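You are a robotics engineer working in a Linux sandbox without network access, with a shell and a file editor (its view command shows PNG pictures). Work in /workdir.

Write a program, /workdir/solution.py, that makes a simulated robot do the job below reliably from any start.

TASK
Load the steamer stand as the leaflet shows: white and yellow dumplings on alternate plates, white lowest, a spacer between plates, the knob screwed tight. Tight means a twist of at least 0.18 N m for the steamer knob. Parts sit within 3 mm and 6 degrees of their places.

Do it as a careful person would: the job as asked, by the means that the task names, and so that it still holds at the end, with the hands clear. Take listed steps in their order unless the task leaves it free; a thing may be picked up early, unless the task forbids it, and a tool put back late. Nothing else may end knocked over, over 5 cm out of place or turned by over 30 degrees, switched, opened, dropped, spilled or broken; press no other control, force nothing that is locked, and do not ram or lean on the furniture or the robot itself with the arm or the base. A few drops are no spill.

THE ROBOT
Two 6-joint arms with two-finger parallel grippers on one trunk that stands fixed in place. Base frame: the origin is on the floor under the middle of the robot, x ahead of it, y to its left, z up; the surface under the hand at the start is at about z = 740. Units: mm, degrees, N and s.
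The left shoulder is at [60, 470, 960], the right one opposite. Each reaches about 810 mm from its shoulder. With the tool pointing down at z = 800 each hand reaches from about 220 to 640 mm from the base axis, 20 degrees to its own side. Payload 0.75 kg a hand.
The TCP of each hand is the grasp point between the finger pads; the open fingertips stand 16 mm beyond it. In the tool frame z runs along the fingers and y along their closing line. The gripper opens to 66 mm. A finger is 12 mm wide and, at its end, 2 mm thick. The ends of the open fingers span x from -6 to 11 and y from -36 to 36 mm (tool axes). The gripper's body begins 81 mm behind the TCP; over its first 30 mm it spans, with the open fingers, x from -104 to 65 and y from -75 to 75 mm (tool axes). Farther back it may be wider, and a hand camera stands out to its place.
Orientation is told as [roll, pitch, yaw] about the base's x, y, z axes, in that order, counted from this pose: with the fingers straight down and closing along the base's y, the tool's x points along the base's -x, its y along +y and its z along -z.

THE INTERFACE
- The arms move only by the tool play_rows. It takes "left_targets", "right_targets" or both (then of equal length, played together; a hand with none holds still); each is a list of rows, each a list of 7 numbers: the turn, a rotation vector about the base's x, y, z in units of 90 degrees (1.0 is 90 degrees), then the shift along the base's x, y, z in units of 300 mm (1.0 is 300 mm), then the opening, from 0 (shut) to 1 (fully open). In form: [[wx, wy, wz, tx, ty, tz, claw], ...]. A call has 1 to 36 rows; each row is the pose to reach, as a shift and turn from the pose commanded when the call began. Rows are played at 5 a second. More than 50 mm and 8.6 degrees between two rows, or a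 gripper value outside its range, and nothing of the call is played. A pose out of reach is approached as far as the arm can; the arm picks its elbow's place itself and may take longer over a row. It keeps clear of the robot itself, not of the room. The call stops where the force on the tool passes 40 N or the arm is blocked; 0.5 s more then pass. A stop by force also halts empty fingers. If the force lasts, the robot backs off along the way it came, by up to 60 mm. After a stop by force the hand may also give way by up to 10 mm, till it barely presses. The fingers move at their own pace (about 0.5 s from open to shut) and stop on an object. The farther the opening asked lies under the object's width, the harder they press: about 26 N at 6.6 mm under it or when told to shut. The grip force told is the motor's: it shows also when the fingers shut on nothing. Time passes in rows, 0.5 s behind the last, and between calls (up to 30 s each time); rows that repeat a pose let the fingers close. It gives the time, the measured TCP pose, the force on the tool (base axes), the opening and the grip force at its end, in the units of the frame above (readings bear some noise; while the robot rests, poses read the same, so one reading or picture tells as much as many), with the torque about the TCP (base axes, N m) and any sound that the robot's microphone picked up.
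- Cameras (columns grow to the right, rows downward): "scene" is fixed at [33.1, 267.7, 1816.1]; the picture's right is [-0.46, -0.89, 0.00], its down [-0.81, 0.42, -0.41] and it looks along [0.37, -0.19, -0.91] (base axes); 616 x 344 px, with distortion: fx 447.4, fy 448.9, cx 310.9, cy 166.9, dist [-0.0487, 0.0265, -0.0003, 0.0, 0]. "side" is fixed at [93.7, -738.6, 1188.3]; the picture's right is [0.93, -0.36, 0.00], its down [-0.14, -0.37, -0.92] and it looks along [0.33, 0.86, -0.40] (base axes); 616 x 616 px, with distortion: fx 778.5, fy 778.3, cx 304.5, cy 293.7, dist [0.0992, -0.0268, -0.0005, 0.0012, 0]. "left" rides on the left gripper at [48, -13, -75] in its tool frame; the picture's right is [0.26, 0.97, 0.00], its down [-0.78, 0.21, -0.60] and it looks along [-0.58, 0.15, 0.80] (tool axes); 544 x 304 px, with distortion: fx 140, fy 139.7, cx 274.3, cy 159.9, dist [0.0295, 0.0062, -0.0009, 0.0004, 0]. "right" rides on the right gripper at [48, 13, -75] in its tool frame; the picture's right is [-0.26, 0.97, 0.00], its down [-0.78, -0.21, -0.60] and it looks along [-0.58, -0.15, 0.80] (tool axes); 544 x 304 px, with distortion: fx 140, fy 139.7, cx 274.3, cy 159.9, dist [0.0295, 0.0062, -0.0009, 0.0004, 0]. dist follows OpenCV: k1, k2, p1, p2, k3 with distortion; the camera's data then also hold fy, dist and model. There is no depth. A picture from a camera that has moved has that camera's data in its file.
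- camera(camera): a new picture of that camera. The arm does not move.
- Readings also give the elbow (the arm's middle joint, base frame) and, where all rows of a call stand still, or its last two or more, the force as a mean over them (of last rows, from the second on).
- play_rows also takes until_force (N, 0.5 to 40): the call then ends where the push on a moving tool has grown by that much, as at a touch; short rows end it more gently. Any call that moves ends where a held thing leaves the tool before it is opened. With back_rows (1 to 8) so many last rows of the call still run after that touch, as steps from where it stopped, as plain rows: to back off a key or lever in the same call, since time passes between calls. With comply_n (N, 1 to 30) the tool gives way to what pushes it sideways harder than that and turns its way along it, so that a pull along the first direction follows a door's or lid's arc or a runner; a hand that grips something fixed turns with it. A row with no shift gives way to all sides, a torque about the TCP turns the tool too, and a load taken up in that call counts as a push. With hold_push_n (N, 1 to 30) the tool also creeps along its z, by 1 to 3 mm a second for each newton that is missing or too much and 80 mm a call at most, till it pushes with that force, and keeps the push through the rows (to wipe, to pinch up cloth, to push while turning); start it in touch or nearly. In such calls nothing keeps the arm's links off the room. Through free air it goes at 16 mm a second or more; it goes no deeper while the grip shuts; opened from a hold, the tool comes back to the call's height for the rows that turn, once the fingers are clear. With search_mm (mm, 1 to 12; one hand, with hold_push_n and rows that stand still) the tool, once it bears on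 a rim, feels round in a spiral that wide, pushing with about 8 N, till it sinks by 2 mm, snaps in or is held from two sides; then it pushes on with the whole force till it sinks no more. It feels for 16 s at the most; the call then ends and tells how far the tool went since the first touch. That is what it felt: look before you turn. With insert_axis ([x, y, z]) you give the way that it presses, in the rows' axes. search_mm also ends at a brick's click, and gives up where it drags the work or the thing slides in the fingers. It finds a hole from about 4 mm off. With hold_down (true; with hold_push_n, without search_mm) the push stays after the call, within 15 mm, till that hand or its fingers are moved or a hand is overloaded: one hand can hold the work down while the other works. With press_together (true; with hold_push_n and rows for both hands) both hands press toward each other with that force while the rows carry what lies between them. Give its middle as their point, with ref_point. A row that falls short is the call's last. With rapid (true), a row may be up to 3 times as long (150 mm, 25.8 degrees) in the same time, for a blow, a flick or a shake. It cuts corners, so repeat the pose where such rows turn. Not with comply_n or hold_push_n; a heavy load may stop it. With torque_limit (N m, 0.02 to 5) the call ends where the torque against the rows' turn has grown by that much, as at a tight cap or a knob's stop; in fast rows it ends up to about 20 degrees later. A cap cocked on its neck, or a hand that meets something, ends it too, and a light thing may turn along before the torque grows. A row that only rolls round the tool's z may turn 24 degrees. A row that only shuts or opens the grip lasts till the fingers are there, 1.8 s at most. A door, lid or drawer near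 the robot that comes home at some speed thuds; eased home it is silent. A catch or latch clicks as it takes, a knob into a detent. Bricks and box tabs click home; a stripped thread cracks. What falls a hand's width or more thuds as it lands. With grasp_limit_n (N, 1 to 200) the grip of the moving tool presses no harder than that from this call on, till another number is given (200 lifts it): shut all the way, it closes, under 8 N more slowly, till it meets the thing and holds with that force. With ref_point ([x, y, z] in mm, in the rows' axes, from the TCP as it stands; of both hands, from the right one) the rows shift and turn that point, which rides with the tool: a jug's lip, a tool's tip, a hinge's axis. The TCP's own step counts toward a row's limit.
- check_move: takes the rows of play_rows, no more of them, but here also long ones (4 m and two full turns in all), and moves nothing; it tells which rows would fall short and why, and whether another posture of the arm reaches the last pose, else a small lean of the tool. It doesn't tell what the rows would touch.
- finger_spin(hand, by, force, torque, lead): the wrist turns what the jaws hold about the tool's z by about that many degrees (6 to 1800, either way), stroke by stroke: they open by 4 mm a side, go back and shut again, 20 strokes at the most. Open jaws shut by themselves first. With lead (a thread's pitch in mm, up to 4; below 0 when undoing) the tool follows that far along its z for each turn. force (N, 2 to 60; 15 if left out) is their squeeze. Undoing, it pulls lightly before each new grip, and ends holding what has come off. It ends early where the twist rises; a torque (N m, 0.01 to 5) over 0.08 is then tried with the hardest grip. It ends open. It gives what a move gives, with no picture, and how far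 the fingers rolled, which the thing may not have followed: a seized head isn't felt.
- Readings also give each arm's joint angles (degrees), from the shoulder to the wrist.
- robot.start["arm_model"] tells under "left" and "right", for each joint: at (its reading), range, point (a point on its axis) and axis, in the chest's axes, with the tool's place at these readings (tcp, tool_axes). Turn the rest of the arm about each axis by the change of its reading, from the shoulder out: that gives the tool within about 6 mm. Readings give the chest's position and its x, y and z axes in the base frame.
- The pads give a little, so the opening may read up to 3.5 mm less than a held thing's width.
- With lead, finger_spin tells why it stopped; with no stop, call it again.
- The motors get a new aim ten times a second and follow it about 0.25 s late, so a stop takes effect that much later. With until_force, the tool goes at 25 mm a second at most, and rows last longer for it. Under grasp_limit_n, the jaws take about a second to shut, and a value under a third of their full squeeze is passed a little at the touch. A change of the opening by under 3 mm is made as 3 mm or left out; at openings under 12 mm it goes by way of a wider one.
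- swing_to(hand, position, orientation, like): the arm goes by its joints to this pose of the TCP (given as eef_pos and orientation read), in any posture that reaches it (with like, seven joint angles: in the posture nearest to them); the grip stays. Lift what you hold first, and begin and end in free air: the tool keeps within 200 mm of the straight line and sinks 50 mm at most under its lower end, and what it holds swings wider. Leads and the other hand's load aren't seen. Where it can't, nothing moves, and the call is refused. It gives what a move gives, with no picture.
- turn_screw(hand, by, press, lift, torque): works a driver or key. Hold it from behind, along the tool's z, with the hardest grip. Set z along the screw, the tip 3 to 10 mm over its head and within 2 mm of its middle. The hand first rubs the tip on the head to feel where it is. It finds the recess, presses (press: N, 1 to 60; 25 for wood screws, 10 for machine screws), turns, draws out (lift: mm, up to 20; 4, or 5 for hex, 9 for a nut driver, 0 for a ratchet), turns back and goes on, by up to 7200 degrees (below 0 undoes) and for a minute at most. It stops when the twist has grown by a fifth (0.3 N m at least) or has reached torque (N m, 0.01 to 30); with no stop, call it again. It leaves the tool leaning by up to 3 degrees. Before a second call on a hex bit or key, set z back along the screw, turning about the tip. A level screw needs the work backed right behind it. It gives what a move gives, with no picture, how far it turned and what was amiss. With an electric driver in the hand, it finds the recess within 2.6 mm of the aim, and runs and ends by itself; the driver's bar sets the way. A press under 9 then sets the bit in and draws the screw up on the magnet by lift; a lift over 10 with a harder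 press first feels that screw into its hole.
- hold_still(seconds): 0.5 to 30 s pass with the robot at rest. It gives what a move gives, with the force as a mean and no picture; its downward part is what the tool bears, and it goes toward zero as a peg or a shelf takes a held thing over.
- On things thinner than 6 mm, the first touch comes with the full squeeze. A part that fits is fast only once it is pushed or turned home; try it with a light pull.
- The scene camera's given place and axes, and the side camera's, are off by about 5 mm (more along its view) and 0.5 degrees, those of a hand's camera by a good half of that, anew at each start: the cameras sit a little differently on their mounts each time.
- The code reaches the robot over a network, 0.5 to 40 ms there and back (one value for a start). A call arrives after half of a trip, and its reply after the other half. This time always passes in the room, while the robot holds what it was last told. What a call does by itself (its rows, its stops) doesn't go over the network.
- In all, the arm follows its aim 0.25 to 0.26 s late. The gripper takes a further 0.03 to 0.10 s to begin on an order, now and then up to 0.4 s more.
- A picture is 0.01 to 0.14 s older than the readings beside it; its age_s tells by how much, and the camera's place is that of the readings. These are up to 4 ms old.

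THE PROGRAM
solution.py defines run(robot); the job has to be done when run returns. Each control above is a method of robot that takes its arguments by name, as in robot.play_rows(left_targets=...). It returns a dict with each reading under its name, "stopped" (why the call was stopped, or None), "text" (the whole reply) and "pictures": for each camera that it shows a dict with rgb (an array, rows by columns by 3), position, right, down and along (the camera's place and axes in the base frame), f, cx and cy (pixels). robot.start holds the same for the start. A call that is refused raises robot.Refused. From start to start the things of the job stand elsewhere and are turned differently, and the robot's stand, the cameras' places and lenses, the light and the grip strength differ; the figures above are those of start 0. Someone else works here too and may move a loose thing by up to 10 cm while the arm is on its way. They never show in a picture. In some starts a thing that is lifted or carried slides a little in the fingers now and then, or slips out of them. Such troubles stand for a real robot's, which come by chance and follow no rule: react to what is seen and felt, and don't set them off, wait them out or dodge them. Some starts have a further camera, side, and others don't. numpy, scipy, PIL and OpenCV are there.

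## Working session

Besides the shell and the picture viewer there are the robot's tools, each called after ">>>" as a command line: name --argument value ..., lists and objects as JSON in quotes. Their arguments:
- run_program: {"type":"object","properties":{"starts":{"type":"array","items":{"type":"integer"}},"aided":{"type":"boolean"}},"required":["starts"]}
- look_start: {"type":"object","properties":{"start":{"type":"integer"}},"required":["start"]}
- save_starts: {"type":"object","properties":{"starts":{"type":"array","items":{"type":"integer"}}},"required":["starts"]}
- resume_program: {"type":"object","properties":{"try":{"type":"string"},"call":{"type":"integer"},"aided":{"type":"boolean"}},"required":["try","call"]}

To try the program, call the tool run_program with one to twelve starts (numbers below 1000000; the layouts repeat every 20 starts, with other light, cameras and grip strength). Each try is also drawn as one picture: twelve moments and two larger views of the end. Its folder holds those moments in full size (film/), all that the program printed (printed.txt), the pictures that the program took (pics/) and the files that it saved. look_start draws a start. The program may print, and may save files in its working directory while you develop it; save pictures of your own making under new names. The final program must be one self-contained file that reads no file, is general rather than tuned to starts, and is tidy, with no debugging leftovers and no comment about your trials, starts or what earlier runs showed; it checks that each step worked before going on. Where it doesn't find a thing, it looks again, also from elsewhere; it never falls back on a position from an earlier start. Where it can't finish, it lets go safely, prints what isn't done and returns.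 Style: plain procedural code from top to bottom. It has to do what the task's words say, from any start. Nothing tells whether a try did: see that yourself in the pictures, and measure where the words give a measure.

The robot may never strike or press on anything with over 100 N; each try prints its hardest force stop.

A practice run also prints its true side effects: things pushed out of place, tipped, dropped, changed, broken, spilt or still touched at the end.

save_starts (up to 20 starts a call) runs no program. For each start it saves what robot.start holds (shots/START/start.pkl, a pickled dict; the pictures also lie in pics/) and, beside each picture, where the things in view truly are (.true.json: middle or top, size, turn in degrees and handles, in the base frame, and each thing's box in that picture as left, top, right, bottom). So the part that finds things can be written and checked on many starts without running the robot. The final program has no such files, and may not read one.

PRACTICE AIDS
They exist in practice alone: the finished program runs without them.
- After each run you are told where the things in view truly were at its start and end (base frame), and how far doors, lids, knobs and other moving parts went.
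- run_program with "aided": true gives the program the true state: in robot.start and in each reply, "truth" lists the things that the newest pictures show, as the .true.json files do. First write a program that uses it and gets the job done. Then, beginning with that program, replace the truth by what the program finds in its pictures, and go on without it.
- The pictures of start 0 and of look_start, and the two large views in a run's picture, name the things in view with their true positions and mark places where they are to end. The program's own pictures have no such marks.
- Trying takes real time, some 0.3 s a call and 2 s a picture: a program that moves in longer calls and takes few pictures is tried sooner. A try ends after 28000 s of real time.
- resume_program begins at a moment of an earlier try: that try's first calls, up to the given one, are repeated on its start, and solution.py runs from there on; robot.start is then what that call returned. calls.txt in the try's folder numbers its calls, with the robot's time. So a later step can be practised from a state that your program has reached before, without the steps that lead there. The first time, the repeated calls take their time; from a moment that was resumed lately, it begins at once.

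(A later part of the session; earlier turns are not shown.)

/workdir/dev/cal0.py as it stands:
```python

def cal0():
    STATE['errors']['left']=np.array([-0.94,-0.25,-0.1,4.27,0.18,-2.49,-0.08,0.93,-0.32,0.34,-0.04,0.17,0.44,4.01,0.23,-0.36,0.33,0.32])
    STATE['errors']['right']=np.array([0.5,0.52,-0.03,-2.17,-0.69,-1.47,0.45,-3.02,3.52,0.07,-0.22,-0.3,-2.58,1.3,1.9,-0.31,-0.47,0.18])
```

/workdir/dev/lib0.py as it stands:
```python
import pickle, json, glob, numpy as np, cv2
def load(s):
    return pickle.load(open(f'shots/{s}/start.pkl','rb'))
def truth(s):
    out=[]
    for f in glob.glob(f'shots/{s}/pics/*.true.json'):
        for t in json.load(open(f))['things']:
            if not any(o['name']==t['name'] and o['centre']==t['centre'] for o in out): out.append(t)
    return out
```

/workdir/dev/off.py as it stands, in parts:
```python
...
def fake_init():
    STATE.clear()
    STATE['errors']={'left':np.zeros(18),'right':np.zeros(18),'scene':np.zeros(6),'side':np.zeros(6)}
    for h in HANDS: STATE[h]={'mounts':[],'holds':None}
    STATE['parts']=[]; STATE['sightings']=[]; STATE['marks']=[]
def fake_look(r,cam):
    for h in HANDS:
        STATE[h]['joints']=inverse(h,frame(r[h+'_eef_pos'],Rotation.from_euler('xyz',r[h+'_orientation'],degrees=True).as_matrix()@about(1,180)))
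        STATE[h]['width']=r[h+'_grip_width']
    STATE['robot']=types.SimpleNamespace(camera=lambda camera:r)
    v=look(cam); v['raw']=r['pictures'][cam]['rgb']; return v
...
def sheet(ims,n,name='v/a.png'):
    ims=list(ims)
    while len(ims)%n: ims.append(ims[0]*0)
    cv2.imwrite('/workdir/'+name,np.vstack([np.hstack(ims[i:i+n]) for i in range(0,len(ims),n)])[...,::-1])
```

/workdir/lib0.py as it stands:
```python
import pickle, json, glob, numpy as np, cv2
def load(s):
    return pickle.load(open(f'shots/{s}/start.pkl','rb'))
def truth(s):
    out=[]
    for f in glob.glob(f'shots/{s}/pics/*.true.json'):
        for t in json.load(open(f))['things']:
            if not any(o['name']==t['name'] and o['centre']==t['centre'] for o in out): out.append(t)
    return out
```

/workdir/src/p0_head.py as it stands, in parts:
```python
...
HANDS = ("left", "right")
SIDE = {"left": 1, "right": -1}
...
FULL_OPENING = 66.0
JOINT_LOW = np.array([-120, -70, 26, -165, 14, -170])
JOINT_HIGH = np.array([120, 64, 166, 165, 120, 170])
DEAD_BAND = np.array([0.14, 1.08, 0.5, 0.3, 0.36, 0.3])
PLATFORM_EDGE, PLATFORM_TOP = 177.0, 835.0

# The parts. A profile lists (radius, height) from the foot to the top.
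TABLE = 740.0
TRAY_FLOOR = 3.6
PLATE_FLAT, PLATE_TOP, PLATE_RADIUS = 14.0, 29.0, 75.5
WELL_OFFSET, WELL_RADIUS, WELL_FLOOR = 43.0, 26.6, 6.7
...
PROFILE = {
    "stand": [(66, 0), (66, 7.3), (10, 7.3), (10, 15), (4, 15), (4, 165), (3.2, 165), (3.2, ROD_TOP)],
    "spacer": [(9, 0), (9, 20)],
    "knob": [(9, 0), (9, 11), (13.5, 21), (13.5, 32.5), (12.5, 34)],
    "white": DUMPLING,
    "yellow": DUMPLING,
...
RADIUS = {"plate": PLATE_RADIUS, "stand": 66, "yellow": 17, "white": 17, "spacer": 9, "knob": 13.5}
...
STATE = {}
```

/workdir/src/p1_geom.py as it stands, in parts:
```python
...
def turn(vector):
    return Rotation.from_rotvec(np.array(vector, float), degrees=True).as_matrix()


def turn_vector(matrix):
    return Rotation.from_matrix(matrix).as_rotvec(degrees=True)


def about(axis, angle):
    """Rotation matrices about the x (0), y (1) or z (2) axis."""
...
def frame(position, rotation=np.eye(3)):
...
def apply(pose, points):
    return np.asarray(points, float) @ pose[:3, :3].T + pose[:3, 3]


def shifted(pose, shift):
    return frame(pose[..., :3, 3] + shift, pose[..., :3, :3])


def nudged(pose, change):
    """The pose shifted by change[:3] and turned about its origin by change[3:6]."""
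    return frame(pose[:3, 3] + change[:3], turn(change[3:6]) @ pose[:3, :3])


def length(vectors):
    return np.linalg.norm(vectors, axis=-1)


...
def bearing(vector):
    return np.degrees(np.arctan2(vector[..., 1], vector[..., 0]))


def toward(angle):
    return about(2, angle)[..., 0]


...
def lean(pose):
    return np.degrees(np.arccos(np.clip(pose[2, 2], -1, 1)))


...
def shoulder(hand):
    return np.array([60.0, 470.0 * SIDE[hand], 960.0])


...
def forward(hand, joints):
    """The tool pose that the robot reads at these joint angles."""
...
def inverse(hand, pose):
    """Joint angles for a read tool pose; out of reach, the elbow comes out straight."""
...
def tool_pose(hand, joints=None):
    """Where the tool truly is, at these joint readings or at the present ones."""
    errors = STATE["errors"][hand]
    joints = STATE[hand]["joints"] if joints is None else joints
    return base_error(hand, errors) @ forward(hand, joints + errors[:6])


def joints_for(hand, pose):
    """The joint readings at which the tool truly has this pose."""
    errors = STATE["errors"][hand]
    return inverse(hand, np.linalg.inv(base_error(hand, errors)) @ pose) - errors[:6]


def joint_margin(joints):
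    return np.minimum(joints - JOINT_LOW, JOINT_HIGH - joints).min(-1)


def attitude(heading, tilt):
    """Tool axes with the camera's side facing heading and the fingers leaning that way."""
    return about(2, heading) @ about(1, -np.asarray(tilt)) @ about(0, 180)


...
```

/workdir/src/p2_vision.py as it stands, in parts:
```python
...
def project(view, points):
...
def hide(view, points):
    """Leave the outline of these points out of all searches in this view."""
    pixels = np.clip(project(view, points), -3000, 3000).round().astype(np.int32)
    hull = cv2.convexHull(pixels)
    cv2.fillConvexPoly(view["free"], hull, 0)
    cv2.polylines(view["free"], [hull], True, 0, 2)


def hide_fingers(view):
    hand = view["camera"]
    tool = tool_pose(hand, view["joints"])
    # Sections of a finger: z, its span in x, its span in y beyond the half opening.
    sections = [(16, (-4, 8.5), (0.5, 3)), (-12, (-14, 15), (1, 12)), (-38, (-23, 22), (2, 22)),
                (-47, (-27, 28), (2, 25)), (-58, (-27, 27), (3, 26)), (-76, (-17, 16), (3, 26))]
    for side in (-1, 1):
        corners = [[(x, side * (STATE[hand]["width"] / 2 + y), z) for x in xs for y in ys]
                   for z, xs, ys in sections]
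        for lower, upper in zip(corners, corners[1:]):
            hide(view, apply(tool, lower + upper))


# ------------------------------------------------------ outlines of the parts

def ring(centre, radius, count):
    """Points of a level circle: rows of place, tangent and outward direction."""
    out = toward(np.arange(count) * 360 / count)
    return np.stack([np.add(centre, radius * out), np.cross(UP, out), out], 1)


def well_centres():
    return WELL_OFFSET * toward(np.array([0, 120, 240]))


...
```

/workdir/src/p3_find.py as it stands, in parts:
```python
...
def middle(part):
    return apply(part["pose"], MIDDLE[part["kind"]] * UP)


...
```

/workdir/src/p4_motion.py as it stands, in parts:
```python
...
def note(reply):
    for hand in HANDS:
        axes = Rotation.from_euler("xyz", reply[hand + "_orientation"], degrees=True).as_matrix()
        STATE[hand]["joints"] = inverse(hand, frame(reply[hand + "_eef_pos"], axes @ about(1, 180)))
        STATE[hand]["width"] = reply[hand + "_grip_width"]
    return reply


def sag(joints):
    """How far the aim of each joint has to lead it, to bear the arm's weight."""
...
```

```bash
cd /workdir; cat > dev/c2.py <<'EOF'
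from off import *
import sys
for run,rs in (('007',[(49,62),(65,78)]),('008',[(4,30)])):
  L=pickle.load(open(f'runs/{run}_start0/log.pkl','rb')); h='left'; fake_init()
  for a,b in rs:
    print(run,a); prev=None
    for name,kw,r,st in L[a+3:b+3]:
        note(r); T=forward(h,STATE[h]['joints']); row=np.array(kw[h+'_targets'][-1])
        if prev is not None: print(row[3:6]*300,row[:3]*90,'|',T[:3,3]-prev[:3,3],turn_vector(T[:3,:3]@prev[:3,:3].T),r['clock'])
        prev=T
EOF
python dev/c2.py
```

```text
007 49
[-3.1  -4.67 -2.08] [-0.15  0.59  0.25] | [-3.3 -4.4 -2. ] [-0.12  0.6   0.23] 49.3
[-3.17 -4.65 -2.07] [-0.14  0.59  0.25] | [-3.  -4.5 -1.9] [-0.21  0.56  0.4 ] 50.0
[-3.25 -4.62 -2.07] [-0.12  0.59  0.24] | [-3.  -5.1 -2.5] [-0.07  0.72  0.16] 50.8
[-3.32 -4.59 -2.06] [-0.11  0.6   0.24] | [-2.7 -4.  -1.6] [-0.05  0.41  0.03] 51.5
[-3.39 -4.56 -2.05] [-0.1   0.6   0.24] | [-3.5 -4.6 -1.7] [-0.16  0.69  0.63] 52.5
[-3.46 -4.52 -2.05] [-0.09  0.6   0.24] | [-3.3 -4.2 -2.8] [-0.09  0.5  -0.07] 53.2
[-3.53 -4.49 -2.04] [-0.08  0.6   0.23] | [-3.3 -5.  -2.9] [0.03 0.44 0.45] 53.9
[-3.6  -4.45 -2.03] [-0.07  0.6   0.23] | [-3.5 -3.8 -2.1] [-0.4   1.02  0.2 ] 54.6
[-3.67 -4.42 -2.03] [-0.06  0.6   0.23] | [-4.  -3.9 -1.6] [-0.02  0.31 -0.08] 55.3
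[-3.74 -4.38 -2.02] [-0.05  0.61  0.22] | [-4.8 -4.1 -1.8] [0.23 0.74 0.41] 56.0
[-3.81 -4.34 -2.01] [-0.04  0.61  0.22] | [-3.1 -4.8 -2. ] [-0.32  0.52  0.38] 56.7
[-3.87 -4.3  -2.  ] [-0.02  0.61  0.22] | [-3.2 -3.4 -1.7] [0.23 0.74 0.  ] 57.4
007 65
[-3.08 -4.69 -2.08] [-0.15  0.59  0.25] | [-3.2 -5.  -2. ] [-0.15  0.69  0.43] 64.4
[-3.16 -4.66 -2.07] [-0.14  0.59  0.24] | [-3.2 -4.7 -2.3] [-0.15  0.69  0.03] 65.9
[-3.23 -4.63 -2.07] [-0.13  0.6   0.24] | [-3.6 -4.1 -2.6] [-0.18  0.47  0.3 ] 67.5
[-3.3  -4.6  -2.06] [-0.12  0.6   0.24] | [-3.1 -4.6 -1.7] [-0.05  0.41  0.03] 69.0
[-3.37 -4.57 -2.05] [-0.1   0.6   0.24] | [-3.  -4.4 -2.5] [-0.16  0.69  0.33] 70.5
[-3.44 -4.54 -2.05] [-0.09  0.6   0.23] | [-4.2 -4.6 -2. ] [-0.04  0.63  0.35] 72.0
[-3.51 -4.5  -2.04] [-0.08  0.6   0.23] | [-2.8 -4.9 -2.3] [-0.    0.54 -0.05] 73.5
[-3.58 -4.47 -2.03] [-0.07  0.6   0.23] | [-3.3 -4.2 -1.7] [-0.13  0.59  0.42] 75.0
[-3.65 -4.43 -2.03] [-0.06  0.61  0.23] | [-3.9 -4.2 -2. ] [0.01 0.76 0.47] 76.5
[-3.72 -4.39 -2.02] [-0.05  0.61  0.22] | [-3.5 -4.2 -1. ] [ 0.02  0.22 -0.18] 78.1
[-3.79 -4.35 -2.01] [-0.04  0.61  0.22] | [-3.5 -5.2 -2.3] [-0.13  0.59  0.32] 79.6
[-3.86 -4.31 -2.  ] [-0.03  0.61  0.22] | [-4.3 -3.7 -1.9] [-0.21  0.78  0.52] 81.1
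008 4
[-0.3  -0.47 -0.21] [-0.02  0.06  0.03] | [ 0.1 -0.1  0. ] [-0. -0. -0.] 14.4
[-0.3  -0.47 -0.21] [-0.02  0.06  0.03] | [0. 0. 0.] [0. 0. 0.] 15.3
[-0.3  -0.47 -0.21] [-0.02  0.06  0.03] | [-0.4 -0.6  0. ] [-0.09 -0.03 -0.03] 16.2
[-0.3  -0.47 -0.21] [-0.02  0.06  0.03] | [-0.8 -1.4 -1. ] [-0.1   0.28  0.2 ] 17.1
[-0.3  -0.47 -0.21] [-0.02  0.06  0.03] | [-0.2 -0.6 -0. ] [ 0.18  0.07 -0.04] 18.1
[-0.3  -0.47 -0.21] [-0.02  0.06  0.03] | [-0.6 -0.9 -1.1] [ 0.14  0.16 -0.34] 19.2
[-0.31 -0.47 -0.21] [-0.01  0.06  0.03] | [ 0.1 -0.   0.1] [-0.09 -0.03  0.27] 20.3
[-0.31 -0.47 -0.21] [-0.01  0.06  0.03] | [-0.1 -0.3 -0.1] [-0.09 -0.03  0.07] 21.4
[-0.31 -0.47 -0.21] [-0.01  0.06  0.03] | [-1.2 -0.6  0.3] [ 0.23  0.19 -0.11] 22.5
[-0.31 -0.47 -0.21] [-0.01  0.06  0.03] | [ 0.2 -0.7 -0.2] [-0.36 -0.13 -0.02] 23.6
[-0.31 -0.47 -0.21] [-0.01  0.06  0.03] | [ 0. -0.  0.] [-0.  -0.   0.1] 24.7
[-0.31 -0.47 -0.21] [-0.01  0.06  0.03] | [-0.8 -0.4 -0.8] [0.11 0.25 0.06] 25.9
[-0.31 -0.47 -0.21] [-0.01  0.06  0.03] | [-0.  -0.9  0.1] [ 0.03 -0.09  0.2 ] 27.0
[-0.31 -0.47 -0.21] [-0.01  0.06  0.03] | [-0.2 -1.   0.2] [-0.07  0.19 -0.3 ] 28.1
[-3.14 -4.64 -2.06] [-0.14  0.59  0.25] | [-2.8 -3.6 -2.4] [-0.17  0.47  0.3 ] 29.2
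[-3.21 -4.61 -2.05] [-0.12  0.59  0.25] | [-3.6 -5.  -2.2] [0.11 0.79 0.22] 30.3
[-3.29 -4.58 -2.05] [-0.11  0.59  0.24] | [-3.4 -3.3 -2.2] [-0.14  0.37  0.3 ] 31.4
[-3.36 -4.55 -2.04] [-0.1   0.6   0.24] | [-3.2 -6.4 -1.6] [-0.22  0.56  0.4 ] 32.5
[-3.43 -4.52 -2.04] [-0.09  0.6   0.24] | [-2.7 -3.  -2.1] [0.1  0.79 0.2 ] 33.7
[-3.5  -4.49 -2.03] [-0.08  0.6   0.24] | [-3.5 -5.  -2.1] [-0.02  0.31  0.23] 34.8
[-3.57 -4.45 -2.02] [-0.07  0.6   0.23] | [-3.6 -5.2 -1.4] [-0.42  0.8   0.18] 35.9
[-3.64 -4.42 -2.02] [-0.06  0.6   0.23] | [-3.9 -3.6 -2.2] [0.14 0.7  0.29] 37.0
[-3.71 -4.38 -2.01] [-0.05  0.6   0.23] | [-3.3 -4.6 -2.6] [-0.02  0.31  0.22] 38.1
[3.71 4.38 2.01] [ 0.05 -0.6  -0.23] | [3.6 2.  0.1] [-0.02 -0.22 -0.52] 39.2
[3.64 4.42 2.02] [ 0.06 -0.6  -0.23] | [ 3.5  3.6 -1.2] [ 0.15 -0.37  0.1 ] 40.3
```

```bash
cd /workdir; cat > dev/c3.py <<'EOF'
from off import *
from scipy.optimize import least_squares
h='left'; D=[]
for run in ('006','007','008'):
    L=pickle.load(open(f'runs/{run}_start0/log.pkl','rb')); fake_init(); note(L[0][2]); q0=STATE[h]['joints']
    C=forward(h,q0+sag(q0)); P=[]; ends=[]; Q=[]
    for name,kw,r,st in L[1:112 if run=='006' else None]:
        if h+'_targets' not in kw: continue
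        P+=[nudged(C,np.r_[row[3:6]*300,row[:3]*90]) for row in np.array(kw[h+'_targets'])]; C=P[-1]; ends.append(len(P)-1); note(r); Q.append(STATE[h]['joints'])
    D.append((q0,np.array(P),ends,np.array(Q)))
def feats(q):
    up=np.cos(np.radians(q[...,1]-78.75)); fa=about(1,q[...,1]+q[...,2]-90); G=fa@about(0,q[...,3]); t=(G@about(1,q[...,4]))[...,0]
    m=np.cross(t,[0,0,-1.])
    return up,fa[...,0,0],t[...,0],(m*fa[...,0]).sum(-1),(m*G[...,1]).sum(-1)
def sim(z,q0,P):
    A=inverse(h,frame(P[:,:3,3]+z[:3],P[:,:3,:3]@turn(z[3:6]))); band=z[6:12]
    u,f,t,r,p=feats(A-sag(A)); S=np.stack([0*u,z[12]*u+z[13]*f+z[14]*t,z[15]*f+z[16]*t,z[17]*r,z[18]*p,0*u],1)
    B=band+abs(S)*z[19]
    q=q0.copy(); o=[]
    for a,b in zip(A+S,B): q=np.clip(q,a-b,a+b); o.append(q)
    return np.array(o)
def f(z): return np.concatenate([sim(z,q0,P)[e]-Q for q0,P,e,Q in D])
z=np.r_[np.zeros(6),.1,1,.35,.2,.2,.2,1.12,.66,.13,.43,.09,0,0,0]
s=least_squares(lambda z:f(z).ravel(),z,loss='soft_l1',f_scale=.15); z=s.x
print(z[:6],z[6:12],z[12:]); R=f(z); print(R.std(0),1.48*np.median(abs(R),0)); print(np.corrcoef(R.T))
Q=np.concatenate([d[3] for d in D]); E=forward(h,Q+R)[:,:3,3]-forward(h,Q)[:,:3,3]
print(E[:110].std(0),E[110:].std(0))
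print(E[:110].reshape(10,11,3).std(0).T)
EOF
python dev/c3.py
```

```text
[-0.4   0.09 -2.65 -0.2   0.12 -0.03] [0.1  0.5  0.26 0.11 0.18 0.09] [ 1.15  0.74  0.27  0.27 -0.1   0.15  0.27  0.42]
[0.11 0.11 0.19 0.24 0.2  0.28] [0.09 0.12 0.18 0.18 0.2  0.2 ]
[[ 1.    0.2  -0.17 -0.16  0.23  0.44]
 [ 0.2   1.   -0.71  0.02  0.52  0.11]
 [-0.17 -0.71  1.   -0.25 -0.7   0.06]
 [-0.16  0.02 -0.25  1.    0.18 -0.75]
 [ 0.23  0.52 -0.7   0.18  1.    0.04]
 [ 0.44  0.11  0.06 -0.75  0.04  1.  ]]
[0.57 0.71 0.63] [0.52 0.69 0.59]
[[0.59 0.44 0.51 0.47 0.39 0.41 0.59 0.68 0.69 0.57 0.27]
 [0.83 0.5  0.69 0.9  0.44 0.73 0.46 0.62 0.79 0.69 0.5 ]
 [0.58 0.44 0.5  0.41 0.36 0.47 0.65 0.59 0.41 0.7  0.75]]
```

```bash
cd /workdir; cat >> dev/c3.py <<'EOF'
L=pickle.load(open(f'runs/006_start0/log.pkl','rb')); fake_init(); note(L[0][2]); q0=STATE[h]['joints']
C=forward(h,q0+sag(q0)); P=[]; ends=[]; Q=[]; F=[]
for name,kw,r,st in L[1:]:
    if h+'_targets' not in kw: continue
    P+=[nudged(C,np.r_[row[3:6]*300,row[:3]*90]) for row in np.array(kw[h+'_targets'])]; C=P[-1]; ends.append(len(P)-1); note(r); Q.append(STATE[h]['joints']); F.append((r['left_contact_force'],r['left_grip_width'],r['left_grasp_force'],r['clock']))
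M=sim(z,q0,np.array(P))[ends]; Q=np.array(Q)
for i in range(108,len(Q)): print(forward(h,Q[i])[:3,3],forward(h,Q[i])[:3,3]-forward(h,M[i])[:3,3],Q[i]-M[i],F[i])
def sim(z,q0,P):
    A=inverse(h,frame(P[:,:3,3]+z[:3],P[:,:3,:3]@turn(z[3:6]))); band=z[6:12]
    u,f,t,r,p=feats(A-sag(A)); e=3.87*f+.79*t; T=np.stack([0*u,e+6.58*u,e,.79*r,.79*p,0*u],1)
    S=T*np.r_[0,z[12:16],0]
    B=band+abs(T)*np.r_[0,z[16:20],0]
    q=q0.copy(); o=[]
    for a,b in zip(A+S,B): q=np.clip(q,a-b,a+b); o.append(q)
    return np.array(o)
z=np.r_[np.zeros(6),.1,1,.35,.2,.2,.2,.17,.11,0,0,0,0,0,0]
s=least_squares(lambda z:f(z).ravel(),z,loss='soft_l1',f_scale=.15); z=s.x
print(z[:6],z[6:12],z[12:]*10); R=f(z); print(R.std(0),1.48*np.median(abs(R),0))
EOF
python dev/c3.py | tail -22
```

```text
[0.57 0.71 0.63] [0.52 0.69 0.59]
[[0.59 0.44 0.51 0.47 0.39 0.41 0.59 0.68 0.69 0.57 0.27]
 [0.83 0.5  0.69 0.9  0.44 0.73 0.46 0.62 0.79 0.69 0.5 ]
 [0.58 0.44 0.5  0.41 0.36 0.47 0.65 0.59 0.41 0.7  0.75]]
[429.8 203.3 853.3] [0.55 0.62 1.24] [-0.05 -0.12 -0.05 -0.09  0.18 -0.18] ([-9.8, 8.8, 1.4], 65.9, 0.1, 177.7)
[427.9 203.4 982.3] [-0.65 -0.47 -1.03] [ 0.1   0.23 -0.17  0.05  0.32  0.13] ([0.8, 0.1, -7.8], 65.9, 0.2, 180.2)
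[383.5  58.2 969.1] [1.01 0.23 0.86] [-0.07  0.13 -0.37 -0.06  0.37  0.07] ([-8.2, 12.4, -2.6], 30.0, 0.1, 182.5)
[380.3  58.8 909.5] [-1.16  0.62  1.25] [ 0.09 -0.23  0.1   0.02  0.27 -0.02] ([2.1, -2.1, 5.6], 30.0, 0.0, 184.5)
[380.6  58.7 897. ] [-1.12 -0.1   0.06] [ 0.13 -0.16  0.29 -0.14 -0.21  0.11] ([-0.9, -1.2, 4.6], 30.0, 0.1, 185.8)
[381.6  58.3 894.9] [-0.45 -0.9   0.79] [ 0.08 -0.08 -0.01  0.03 -0.1  -0.09] ([-7.9, 11.6, -1.2], 30.0, 0.0, 187.1)
[381.8  58.3 894.9] [-0.25 -0.9   0.79] [ 0.12 -0.06 -0.01 -0.17 -0.1   0.07] ([-3.7, 5.0, 2.0], 7.6, 26.1, 188.7)
[380.   62.  900.6] [ -1.73   3.27 -12.95] [-0.09  1.08  0.54  0.18 -0.06 -0.14] ([0.6, -0.6, -15.5], 7.6, 25.9, 190.1)
[382.   58.1 915.8] [ -1.47   2.69 -13.2 ] [-0.06  1.24  0.25  0.19  0.26 -0.15] ([3.4, -4.5, -13.4], 7.6, 25.6, 191.4)
[440.  111.4 927. ] [-1.53  0.51 -7.69] [ 0.02  0.94 -0.24  0.33  0.54 -0.28] ([-9.8, 14.6, -8.5], 7.6, 25.6, 193.8)
[441.6 112.5 912.1] [-1.51  0.9  -6.56] [-0.05  0.63  0.05  0.4   0.2  -0.16] ([0.6, -1.8, -0.2], 7.6, 25.8, 195.1)
[440.3 111.9 905.7] [-2.    1.03 -6.77] [-0.03  0.58  0.17  0.45  0.13 -0.28] ([1.4, -0.7, -0.6], 7.6, 25.9, 196.4)
[441.1 112.6 901.6] [-2.85  0.63 -7.45] [ 0.06  0.55  0.35  0.44 -0.02 -0.21] ([-0.7, 0.7, -1.0], 7.6, 25.8, 197.7)
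[440.2 112.7 899.3] [-2.88  1.2  -7.31] [ 0.02  0.4   0.6   0.41 -0.22 -0.18] ([-0.7, -0.5, -1.8], 7.6, 25.9, 199.1)
[441.3 113.3 899.7] [-1.78  1.8  -6.91] [-0.01  0.42  0.56  0.08 -0.2   0.01] ([-5.7, 7.0, -1.0], 29.6, 0.1, 200.4)
[442.  110.4 980.2] [-0.95 -0.89 -0.92] [ 0.09 -0.15  0.4   0.12 -0.45 -0.29] ([0.3, 0.4, -6.4], 29.6, 0.1, 202.3)
[-0.25 -0.04 -2.65 -0.21  0.13 -0.04] [0.1  0.5  0.37 0.11 0.22 0.09] [ 1.84  0.77  1.91  3.79  0.81 -0.05  0.49 -1.88]
[0.11 0.11 0.19 0.23 0.2  0.28] [0.09 0.12 0.17 0.17 0.2  0.2 ]
```

```bash
cd /workdir; cat > src/p4_motion.py <<'EOF'


# ------------------------------------------------------------------ motion

def note(reply):
    for hand in HANDS:
        axes = Rotation.from_euler("xyz", reply[hand + "_orientation"], degrees=True).as_matrix()
        STATE[hand]["joints"] = inverse(hand, frame(reply[hand + "_eef_pos"], axes @ about(1, 180)))
        STATE[hand]["width"] = reply[hand + "_grip_width"]
    return reply


def commanded(hand, joints, slack):
    """The pose to command for these joint angles: it leads them by the sag and the friction.

    Slack runs from -1 to 1 and tells for each joint which way it moved last.
    """
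    load = WEIGHT.get((STATE[hand]["holds"] or {}).get("kind"), 0)
    forearm = about(1, joints[..., 1] + joints[..., 2] - 90) @ about(0, joints[..., 3])
    lever = (0.79 + 0.28 * load) * (forearm @ about(1, joints[..., 4]))[..., 0]
    torques = np.zeros(joints.shape)
    torques[..., 3:5] = np.einsum("...i,...ij->...j", np.cross(UP, lever), forearm[..., :2])
    torques[..., 2] = lever[..., 0] + (3.87 + 0.42 * load) * forearm[..., 0, 0]
    torques[..., 1] = torques[..., 2] + (6.58 + 0.43 * load) * toward(joints[..., 1] - 78.75)[..., 0]
    return forward(hand, joints - SAG * torques + slack * (DEAD_BAND + BAND_GROWTH * abs(torques)))


def play(hand, path, **options):
    """Play a path of joint angles, one row each. Tells whether all of it was played."""
    arm = STATE[hand]
    for first in range(0, len(path), 36):
        piece = np.vstack([arm["expected"], path[first:first + 36]])
        poses, slack = commands_along(hand, piece)
        rows = np.c_[turn_vector(poses[1:, :3, :3] @ poses[0, :3, :3].T) / 90,
                     (poses[1:, :3, 3] - poses[0, :3, 3]) / 300,
                     np.full(len(piece) - 1, arm["opening"] / FULL_OPENING)]
        if note(STATE["robot"].play_rows(**{hand + "_targets": rows.tolist()}, **options))["stopped"]:
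            arm.update(expected=arm["joints"], slack=np.zeros(6))
            return False
        arm.update(expected=piece[-1], slack=slack)
    return True


def commands_along(hand, path):
    slack = [STATE[hand]["slack"]]
    for move in np.diff(path, axis=0):
        slack.append(np.clip(slack[-1] + move / 0.04, -1, 1))
    return commanded(hand, path, np.array(slack)), slack[-1]


def follow(hand, route, pace, free=True):
    """Ease along a route of joint angles; pace is the longest step of a row.

    In free air, what the arm falls short by is made good in its next move.
    """
    arm = STATE[hand]
    for count in range(2, 300):
        steps = np.minimum(np.arange(count) + 0.5, 1.5)
        shares = np.cumsum(np.r_[0, np.minimum(steps, steps[::-1])])
        path = np.stack([np.interp(shares / shares[-1], np.linspace(0, 1, len(route)), joint)
                         for joint in np.transpose(route)], 1)
        poses = commands_along(hand, path)[0]
        turns = length(turn_vector(poses[1:, :3, :3] @ poses[:-1, :3, :3].transpose(0, 2, 1)))
        shifts = length(np.diff(poses[:, :3, 3], axis=0))
        strides = length(np.diff(forward(hand, path)[:, :3, 3], axis=0))
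        if strides.max() < pace and shifts.max() < 49 and turns.max() < 8.4:
            break
    played = play(hand, np.vstack([path[1:], path[-1]]))
    if free:
        miss = length(tool_pose(hand)[:3, 3] - tool_pose(hand, arm["expected"])[:3, 3])
        arm["expected"] = arm["expected"] + np.clip(miss / 4, 0.4, 0.9) * (arm["joints"] - arm["expected"])
    return played


def swing(hand, joints, pace=42):
    return follow(hand, [STATE[hand]["expected"], joints], pace)


def glide(hand, pose, pace=18, free=True):
    """Move the tool straight to this pose. Gives by how much it stands off it."""
    start = tool_pose(hand, STATE[hand]["expected"])
    shares = np.linspace(0, 1, 25)[1:, None]
    axes = turn(shares * turn_vector(pose[:3, :3] @ start[:3, :3].T)) @ start[:3, :3]
    route = joints_for(hand, frame(start[:3, 3] + shares * (pose[:3, 3] - start[:3, 3]), axes))
    route = np.unwrap(np.vstack([STATE[hand]["expected"], route]), period=360, axis=0)
    follow(hand, route, pace, free)
    return tool_pose(hand)[:3, 3] - pose[:3, 3]


def descend(hand, pose, heights):
    """Come down on a pose in stages, each of which corrects the one before."""
    for height in heights:
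        for _ in range(3):
            miss = glide(hand, shifted(pose, height * UP))
            if length(miss) < 1.6 + 0.15 * (height - heights[-1]):
                break
    return miss


def set_opening(hand, opening, rows=2, **options):
    STATE[hand]["opening"] = float(np.clip(opening, 0, FULL_OPENING))
    play(hand, np.tile(STATE[hand]["expected"], (rows, 1)), **options)


def begin(robot):
    STATE.clear()
    STATE.update(robot=robot, parts=[], errors={"scene": np.zeros(6)})
    for hand in HANDS:
        STATE["errors"][hand] = np.zeros(18)
        STATE[hand] = {"mounts": [], "holds": None, "slack": np.zeros(6), "opening": FULL_OPENING}
    note(robot.start)
    for hand in HANDS:
        STATE[hand]["expected"] = STATE[hand]["joints"]
EOF
cat > src/p5_plan.py <<'EOF'


# ---------------------------------------------------------------- planning

def shell(low, high):
    """Points on the faces of a box."""
    ticks = [np.linspace(a, b, int((b - a) / 9) + 2) for a, b in zip(low, high)]
    points = np.stack(np.meshgrid(*ticks), -1).reshape(-1, 3)
    return points[((points == low) | (points == high)).any(1)]


def gripper_points(hand, opening):
    """Points on a gripper in its tool frame."""
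    body = np.concatenate([shell(*box) for box in GRIPPER_BOXES]) * [1, SIDE[hand], 1]
    fingers = [np.linspace(corners[:-1], corners[1:], 5).reshape(-1, 3) for corners in finger_corners(opening)]
    return np.concatenate([body] + fingers)


def part_points(part):
    """Points on a part, in its own frame."""
    profile = PROFILE.get(part["kind"], [(60, 5), (PLATE_RADIUS, PLATE_FLAT), (9, 0)])
    return np.concatenate([ring(height * UP, radius + 1, 8 + int(radius / 2))[:, 0] for radius, height in profile])


def obstacles(but=None):
    """What the hands keep clear of, as upright cylinders: x, y, radius and top."""
    wide = 1e5
    solids = [(0, 0, wide, TABLE), (-wide, 0, wide + PLATFORM_EDGE, PLATFORM_TOP), (0, 0, 130, 2000)]
    solids += [(*shoulder(hand)[:2], 110, 1010) for hand in HANDS]
    solids += [(wide, 0, wide - STATE["far"] - 0.3 * height, TABLE + height) for height in (40, 100, 200, 330)]
    for part in STATE["parts"]:
        if part is but:
            continue
        if lean(part["pose"]) > 20:
            solids.append((*middle(part)[:2], RADIUS[part["kind"]] + 9, middle(part)[2] + RADIUS[part["kind"]]))
        else:
            profile = PROFILE.get(part["kind"], [(PLATE_RADIUS, PLATE_FLAT - 2.5), (9, PLATE_TOP)])
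            solids += [(*part["pose"][:2, 3], radius, part["pose"][2, 3] + top) for radius, top in profile]
    return np.array(solids)


def crowding(poses, points, solids, extra=0.0):
    """From 0 (clear) to 1 (touching), how near these tool points come to the solids at each pose."""
    wanted = np.clip(3 - 0.07 * points[:, 2], 2, 9) + extra
    worst = []
    for pose in poses:
        places = apply(pose, points)
        near = solids[(length(solids[:, :2] - pose[:2, 3]) < solids[:, 2] + 230)
                      & (solids[:, 3] > places[:, 2].min() - wanted.max())]
        low = places[:, 2] < near[near[:, 3] < 1000, 3].max(initial=0) + wanted
        low[::7] = True
        beside = np.maximum(length(places[low, None, :2] - near[:, :2]) - near[:, 2], 0)
        above = np.maximum(places[low, None, 2] - near[:, 3], 0)
        worst.append(1 - (np.hypot(beside, above) / wanted[low, None]).min(initial=1))
    return np.array(worst)


def travel(hand, pose):
    """Go to a pose by the joints, no higher than it takes to keep clear of everything."""
    arm = STATE[hand]
    points = gripper_points(hand, max(arm["opening"], arm["width"]))
    if arm["holds"]:
        points = np.vstack([points, apply(arm["grip"], part_points(arm["holds"]))])
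    ends = [tool_pose(hand), pose]
    solids = obstacles(arm["holds"])
    routes = []
    for level in np.arange(min(end[2, 3] for end in ends), 1120, 25):
        raised = [shifted(end, (level - end[2, 3]) * UP) for end in ends if level > end[2, 3] + 1]
        stops = np.clip(joints_for(hand, np.array(raised + [pose])), JOINT_LOW, JOINT_HIGH)
        path = np.linspace(np.vstack([arm["joints"], stops[:-1]]), stops, 30).reshape(-1, 6)
        nearness = crowding(tool_pose(hand, path), points, solids, 12)
        routes.append((nearness.max() + 0.0003 * level, stops))
        if nearness.max() < 0.05:
            break
    for joints in min(routes, key=lambda route: route[0])[1]:
        swing(hand, joints, 32 if arm["holds"] else 44)


def park(hand):
    """Leave the middle of the table to the other hand and to the scene camera."""
    if SIDE[hand] * tool_pose(hand)[1, 3] < 520:
        joints = np.array([-20, -15, 115, 0, 60, STATE[hand]["joints"][5]])
        travel(hand, tool_pose(hand, joints))


def grasps(part, tilts):
    """Tool poses for taking a part. The jaws close level and across its axis."""
    pose = part["pose"]
    if lean(pose) < 20:
        headings, spot, tips = np.arange(0, 360, 10), pose[:3, 3], pose[2, 3] + TIP_HEIGHT[part["kind"]]
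    else:
        headings, spot = bearing(pose[:3, 2]) + np.array([0, 180]), middle(part)
        tips = spot[2] - 0.65 * RADIUS[part["kind"]]
    axes = attitude(headings[:, None], tilts).reshape(-1, 3, 3)
    places = spot - axes @ ([0, 0, 9] if part["kind"] == "knob" else [1.5, 0, 9])
    places[:, 2] = tips - (axes @ finger_corners(0)[0, 0].T)[:, 2].min(1)
    return frame(places, axes)


def strain(hand, poses, rise):
    """What it costs a hand to come down on these poses from this height; infinite out of reach."""
    margin = np.minimum(*[joint_margin(joints_for(hand, shifted(poses, height * UP))) for height in (0, rise)])
    rolls = [joints_for(hand, shifted(poses, height * UP))[..., 5] for height in (0, rise)]
    swerve = abs(rolls[0] - rolls[1])
    return np.where((margin > 0) & (swerve < 60), np.exp(-abs(margin) / 8) + swerve / 60, np.inf), rolls[0]


def plan(part, picks, goals, rise, hands=HANDS):
    """The best way to bring a part to one of its goals: cost, hand, tool pose at the pick, goal."""
    places = goals @ np.linalg.inv(part["pose"]) @ picks[:, None]
    solids = obstacles(part)
    best = (np.inf, None, None, None)
    for hand in hands:
        pick_cost, pick_roll = strain(hand, picks[:, None], HOVER)
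        place_cost, place_roll = strain(hand, places, rise)
        # The camera measures best what lies straight below it.
        slant = 1 + picks[:, None, 2, :3] @ CAMERA_SIGHT
        if STATE[hand]["holds"]:
            pick_cost = 0
        costs = pick_cost + place_cost + abs(pick_roll - place_roll) / 400 + 2 * slant
        costs = costs + abs(pick_roll - STATE[hand]["joints"][5]) / 2000
        points = gripper_points(hand, GRIP_WIDTH[part["kind"]] + 14)
        known = {}
        for i, j in zip(*np.unravel_index(np.argsort(costs, None), costs.shape)):
            cost = costs[i, j]
            if cost >= best[0]:
                break
            for pose in (places[i, j], picks[i]):
                key = (pose + 0.0012).round(2).tobytes()
                if key not in known:
                    known[key] = crowding([pose], points, solids)[0]
                cost += 4 * known[key] if known[key] < 0.7 else np.inf
            if cost < best[0]:
                best = (cost, hand, picks[i], goals[j])
    return best
EOF
python - <<'EOF'
import re
p='/workdir/src/p0_head.py'; s=open(p).read()
s=s.replace('''DEAD_BAND = np.array([0.14, 1.08, 0.5, 0.3, 0.36, 0.3])
PLATFORM_EDGE, PLATFORM_TOP = 177.0, 835.0
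''','''SAG = np.array([0, 0.184, 0.077, 0.19, 0.3, 0])  # degrees for each N m
DEAD_BAND = np.array([0.1, 0.5, 0.37, 0.12, 0.18, 0.09])
BAND_GROWTH = np.array([0, 0.081, 0, 0, 0, 0])
PLATFORM_EDGE, PLATFORM_TOP = 177.0, 835.0
CAMERA_SIGHT = np.array([-0.5, 0.0, 0.866])
# The left gripper's rail, its carriages, the hand camera, a second camera's housing and the motor.
GRIPPER_BOXES = [((-20, -75, -103), (20, 75, -77)), ((20, -30, -103), (30, 30, -77)),
                 ((42, -25, -93), (65, -3, -71)), ((-106, -21, -150), (-30, 21, -104)),
                 ((-37, -32, -220), (30, 32, -103))]
# Sections of a finger: z, its span in x, its span in y beyond the half opening.
FINGER = [(16, (-4, 8.5), (0.5, 3)), (-12, (-14, 15), (1, 12)), (-38, (-23, 22), (2, 22)),
          (-47, (-27, 28), (2, 25)), (-58, (-27, 27), (3, 26)), (-76, (-17, 16), (3, 26))]
''')
s=s.replace('''UP = np''','''WEIGHT = {"stand": 6.4, "plate": 1.5}
GRIP_WIDTH = {"plate": 18, "stand": 8, "yellow": 33, "white": 33, "spacer": 18, "knob": 27}
TIP_HEIGHT = {"plate": 16.5, "stand": 140, "yellow": 7, "white": 7, "spacer": 4, "knob": 14}
SQUEEZE = {"yellow": 3.5, "white": 3.5}
TILTS = np.array([-50, -40, -30, -20, -10, 0, 10, 20, 30, 37, 42, 47, 55])
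HOVER = 45.0
UP = np''')
open(p,'w').write(s)
p='/workdir/src/p2_vision.py'; s=open(p).read()
a=s.index('def hide_fingers'); b=s.index('# ------------------------------------------------------ outlines')
s=s[:a]+'''def finger_corners(opening):
    """The corners of the fingers in the tool frame: finger by section by corner."""
    return np.array([[[(x, side * (opening / 2 + y), z) for x in xs for y in ys] for z, xs, ys in FINGER]
                     for side in (-1, 1)])


def hide_fingers(view):
    hand = view["camera"]
    for finger in apply(tool_pose(hand, view["joints"]), finger_corners(STATE[hand]["width"])):
        for lower, upper in zip(finger, finger[1:]):
            hide(view, np.vstack([lower, upper]))


'''+s[b:]
open(p,'w').write(s)
EOF
cat >> dev/cal0.py <<'EOF'

def census0():
    P=[('stand',384.4,63.1,0),('plate',266,275,0),('plate',457,266,30),('plate',258,474,50),('plate',481.8,483,90.6),('spacer',286,122,0),('spacer',272,78,0),('spacer',308,-52,0),('knob',234,-48.4,0)]
    P+=[('white',x,y,0) for x,y in((351,-130),(330,-186),(308,-239),(404,-151),(383,-203),(363,-257))]
    P+=[('yellow',x,y,0) for x,y in((457,-170),(437,-223),(417,-279),(510,-190),(490,-243),(470,-298))]
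    STATE['parts']=[{'kind':k,'pose':frame([x,y,TABLE+(TRAY_FLOOR if k in('white','yellow') else 0)],about(2,a))} for k,x,y,a in P]
    STATE['far']=560
EOF
cat > dev/c4.py <<'EOF'
from off import *
from lib0 import *
import time
exec(open('dev/cal0.py').read())
begin(types.SimpleNamespace(start=load(0))); cal0(); census0()
P=STATE['parts']
def desc(T): return 'head %.0f tilt %.0f'%(bearing(np.cross(UP,T[:3,1])),np.degrees(np.arcsin(T[2,0])))
def test(part,pos,rise,yaws=np.arange(0,360,10),tilts=TILTS):
    t=time.time(); goals=frame(pos,about(2,yaws)); c,h,pk,g=plan(part,grasps(part,tilts),goals,rise)
    if h is None: print(part['kind'],'none',time.time()-t); return
    pl=g@np.linalg.inv(part['pose'])@pk
    print(part['kind'],'%.2f'%c,h,desc(pk),desc(pl),joints_for(h,pk),joints_for(h,pl),crowding([pk,pl],gripper_points(h,GRIP_WIDTH[part['kind']]+14),obstacles(part)),'%.1fs'%(time.time()-t)); part['pose']=g
S=np.array([384.4,63.1,740])
for k in range(4):
    z=9+43*k
    test(P[1+k],S+z*UP,173+15-z,60*k+np.array([0,120,240]))
    if k<3: test(P[5+k],S+(z+29)*UP,173+15-z-29)
    for j in range(3): test(P[9+(k%2)*6+(k//2)*3+j],apply(P[1+k]['pose'],well_centres()[j]+WELL_FLOOR*UP),HOVER)
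test(P[8],S+167*UP,20,tilts=[0])
EOF
python dev/c4.py
```

```text
plate 0.83 left head 130 tilt 47 head 10 tilt 47 [47.34 43.43 97.53 -7.47 86.2   0.38] [ 69.69  46.34  88.85 -66.6   54.39 -56.49] [0. 0.] 0.3s
spacer 0.74 left head -110 tilt 47 head -120 tilt 47 [ 37.91  36.2  120.02  78.39  44.3   36.2 ] [35.96 46.38 83.9  51.68 60.6  63.46] [0. 0.] 0.6s
white 0.42 right head 120 tilt 30 head 100 tilt 30 [ 34.86  36.72 101.89  45.82  47.78  64.89] [ 49.67  46.7   77.54  38.74  41.52 106.82] [0. 0.] 0.4s
white 1.35 right head 180 tilt 42 head 100 tilt 42 [33.74 50.46 79.02 24.84 87.9  26.95] [44.27 59.39 57.11 51.06 48.21 97.28] [0.   0.07] 0.9s
white 2.32 right head -70 tilt 37 head 20 tilt 37 [ 58.66  36.23 106.78 -28.09  65.92 -29.32] [  69.83   57.97   57.03  -37.11   46.87 -104.64] [0.   0.36] 1.2s
plate 0.91 left head -120 tilt 47 head -90 tilt 47 [10.21 48.29 85.86 40.79 73.02 47.1 ] [ 39.71  32.86 105.24  73.32  35.31  66.63] [0. 0.] 0.5s
spacer 0.81 left head -90 tilt 47 head -120 tilt 47 [ 50.04  34.37 125.71 115.97  33.26  26.35] [36.01 41.24 84.09 49.56 63.42 68.06] [0. 0.] 1.1s
yellow 4.63 right head 160 tilt -50 head -110 tilt -50 [ 54.08  43.73  98.76 -70.35  50.88 132.55] [ 54.31  47.62  75.71  61.61  14.44 -66.58] [0.   0.26] 1.3s
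yellow 0.46 right head -40 tilt 30 head 20 tilt 30 [ 45.75  37.55  99.88 -38.97  48.91 -62.43] [  68.85   45.89   69.27  -27.92   48.59 -111.66] [0. 0.] 0.2s
yellow 0.43 right head 110 tilt 30 head 90 tilt 30 [ 12.22  34.55 107.    42.89  51.05  54.47] [ 47.42  44.78  71.85  31.91  44.33 121.4 ] [0. 0.] 0.1s
plate 0.43 left head 180 tilt 30 head 10 tilt 30 [  1.25  22.52 131.22  -4.66  56.1    2.87] [ 64.21  33.95  83.76 -38.98  58.2  -87.13] [0. 0.] 0.0s
spacer 0.44 right head 120 tilt 30 head 90 tilt 30 [46.34 39.94 96.57 47.45 43.89 74.68] [ 51.72  42.71  62.9   25.71  52.41 132.92] [0. 0.] 0.8s
white 0.33 right head 100 tilt 20 head 110 tilt 20 [33.74 35.88 99.39 32.13 40.54 93.46] [ 51.44  43.46  62.31  21.57  64.83 116.6 ] [0. 0.] 0.1s
white 0.64 right head -40 tilt 37 head 10 tilt 37 [ 56.03  37.37 104.25 -44.85  54.41 -47.8 ] [  63.58   52.05   51.49  -32.56   58.23 -109.89] [0. 0.] 0.3s
white 0.63 right head 130 tilt 37 head 110 tilt 37 [ 15.85  36.38 107.31  42.28  60.71  39.96] [ 51.47  53.22  49.45  38.63  61.22 109.94] [0. 0.] 0.2s
plate 0.27 left head -100 tilt 20 head -131 tilt 20 [-9.27 35.86 97.82 18.19 55.5  57.68] [45.16 35.75 68.36 15.84 75.75 90.9 ] [0. 0.] 0.0s
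yellow 0.54 right head 80 tilt 37 head 80 tilt 37 [19.02 42.83 92.88 59.49 39.63 76.7 ] [ 52.9   45.57  55.65  24.52  47.14 144.34] [0. 0.] 0.1s
yellow 0.35 right head 80 tilt 20 head 100 tilt 20 [ 19.47  37.59  96.11  30.73  40.04 100.45] [ 56.37  43.16  54.37  17.34  68.43 134.58] [0. 0.] 0.1s
yellow 0.38 right head 100 tilt 30 head 100 tilt 30 [ 8.13 38.24 99.07 42.68 51.8  61.88] [ 45.99  41.02  61.45  30.05  61.81 118.02] [0. 0.] 0.1s
knob 0.61 left head 90 tilt 0 head 110 tilt 0 [ 72.89  53.83  60.71  -4.74  65.87 -15.69] [ 53.17  36.39  59.96  -4.75  83.9  -15.55] [0. 0.] 0.2s
```

```bash
cd /workdir; cat > dev/c5.py <<'EOF'
from off import *
from lib0 import *
ims=[]
for s in range(20):
    fake_init(); d=load(s); v=fake_look(d,'scene')
    xs=np.arange(900,130,-3.6); ys=np.arange(700,-700,-3.6); X,Y=np.meshgrid(xs,ys,indexing='ij')
    uv=project(v,np.stack([X,Y,X*0+742],-1)).astype(np.float32); im=cv2.remap(v['raw'],uv[...,0],uv[...,1],cv2.INTER_LINEAR); im=(255*(im/255.)**.75).astype(np.uint8)
    for x in range(200,900,100):
        for y in range(-600,700,100): cv2.circle(im,(int((700-y)/3.6),int((900-x)/3.6)),1,(255,0,0) if x!=500 and y else (0,0,255),-1)
    cv2.putText(im,str(s),(4,16),0,.55,(255,255,0),2); ims.append(im)
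sheet(ims,4)
EOF
python dev/c5.py
```

```text
(no output)
```

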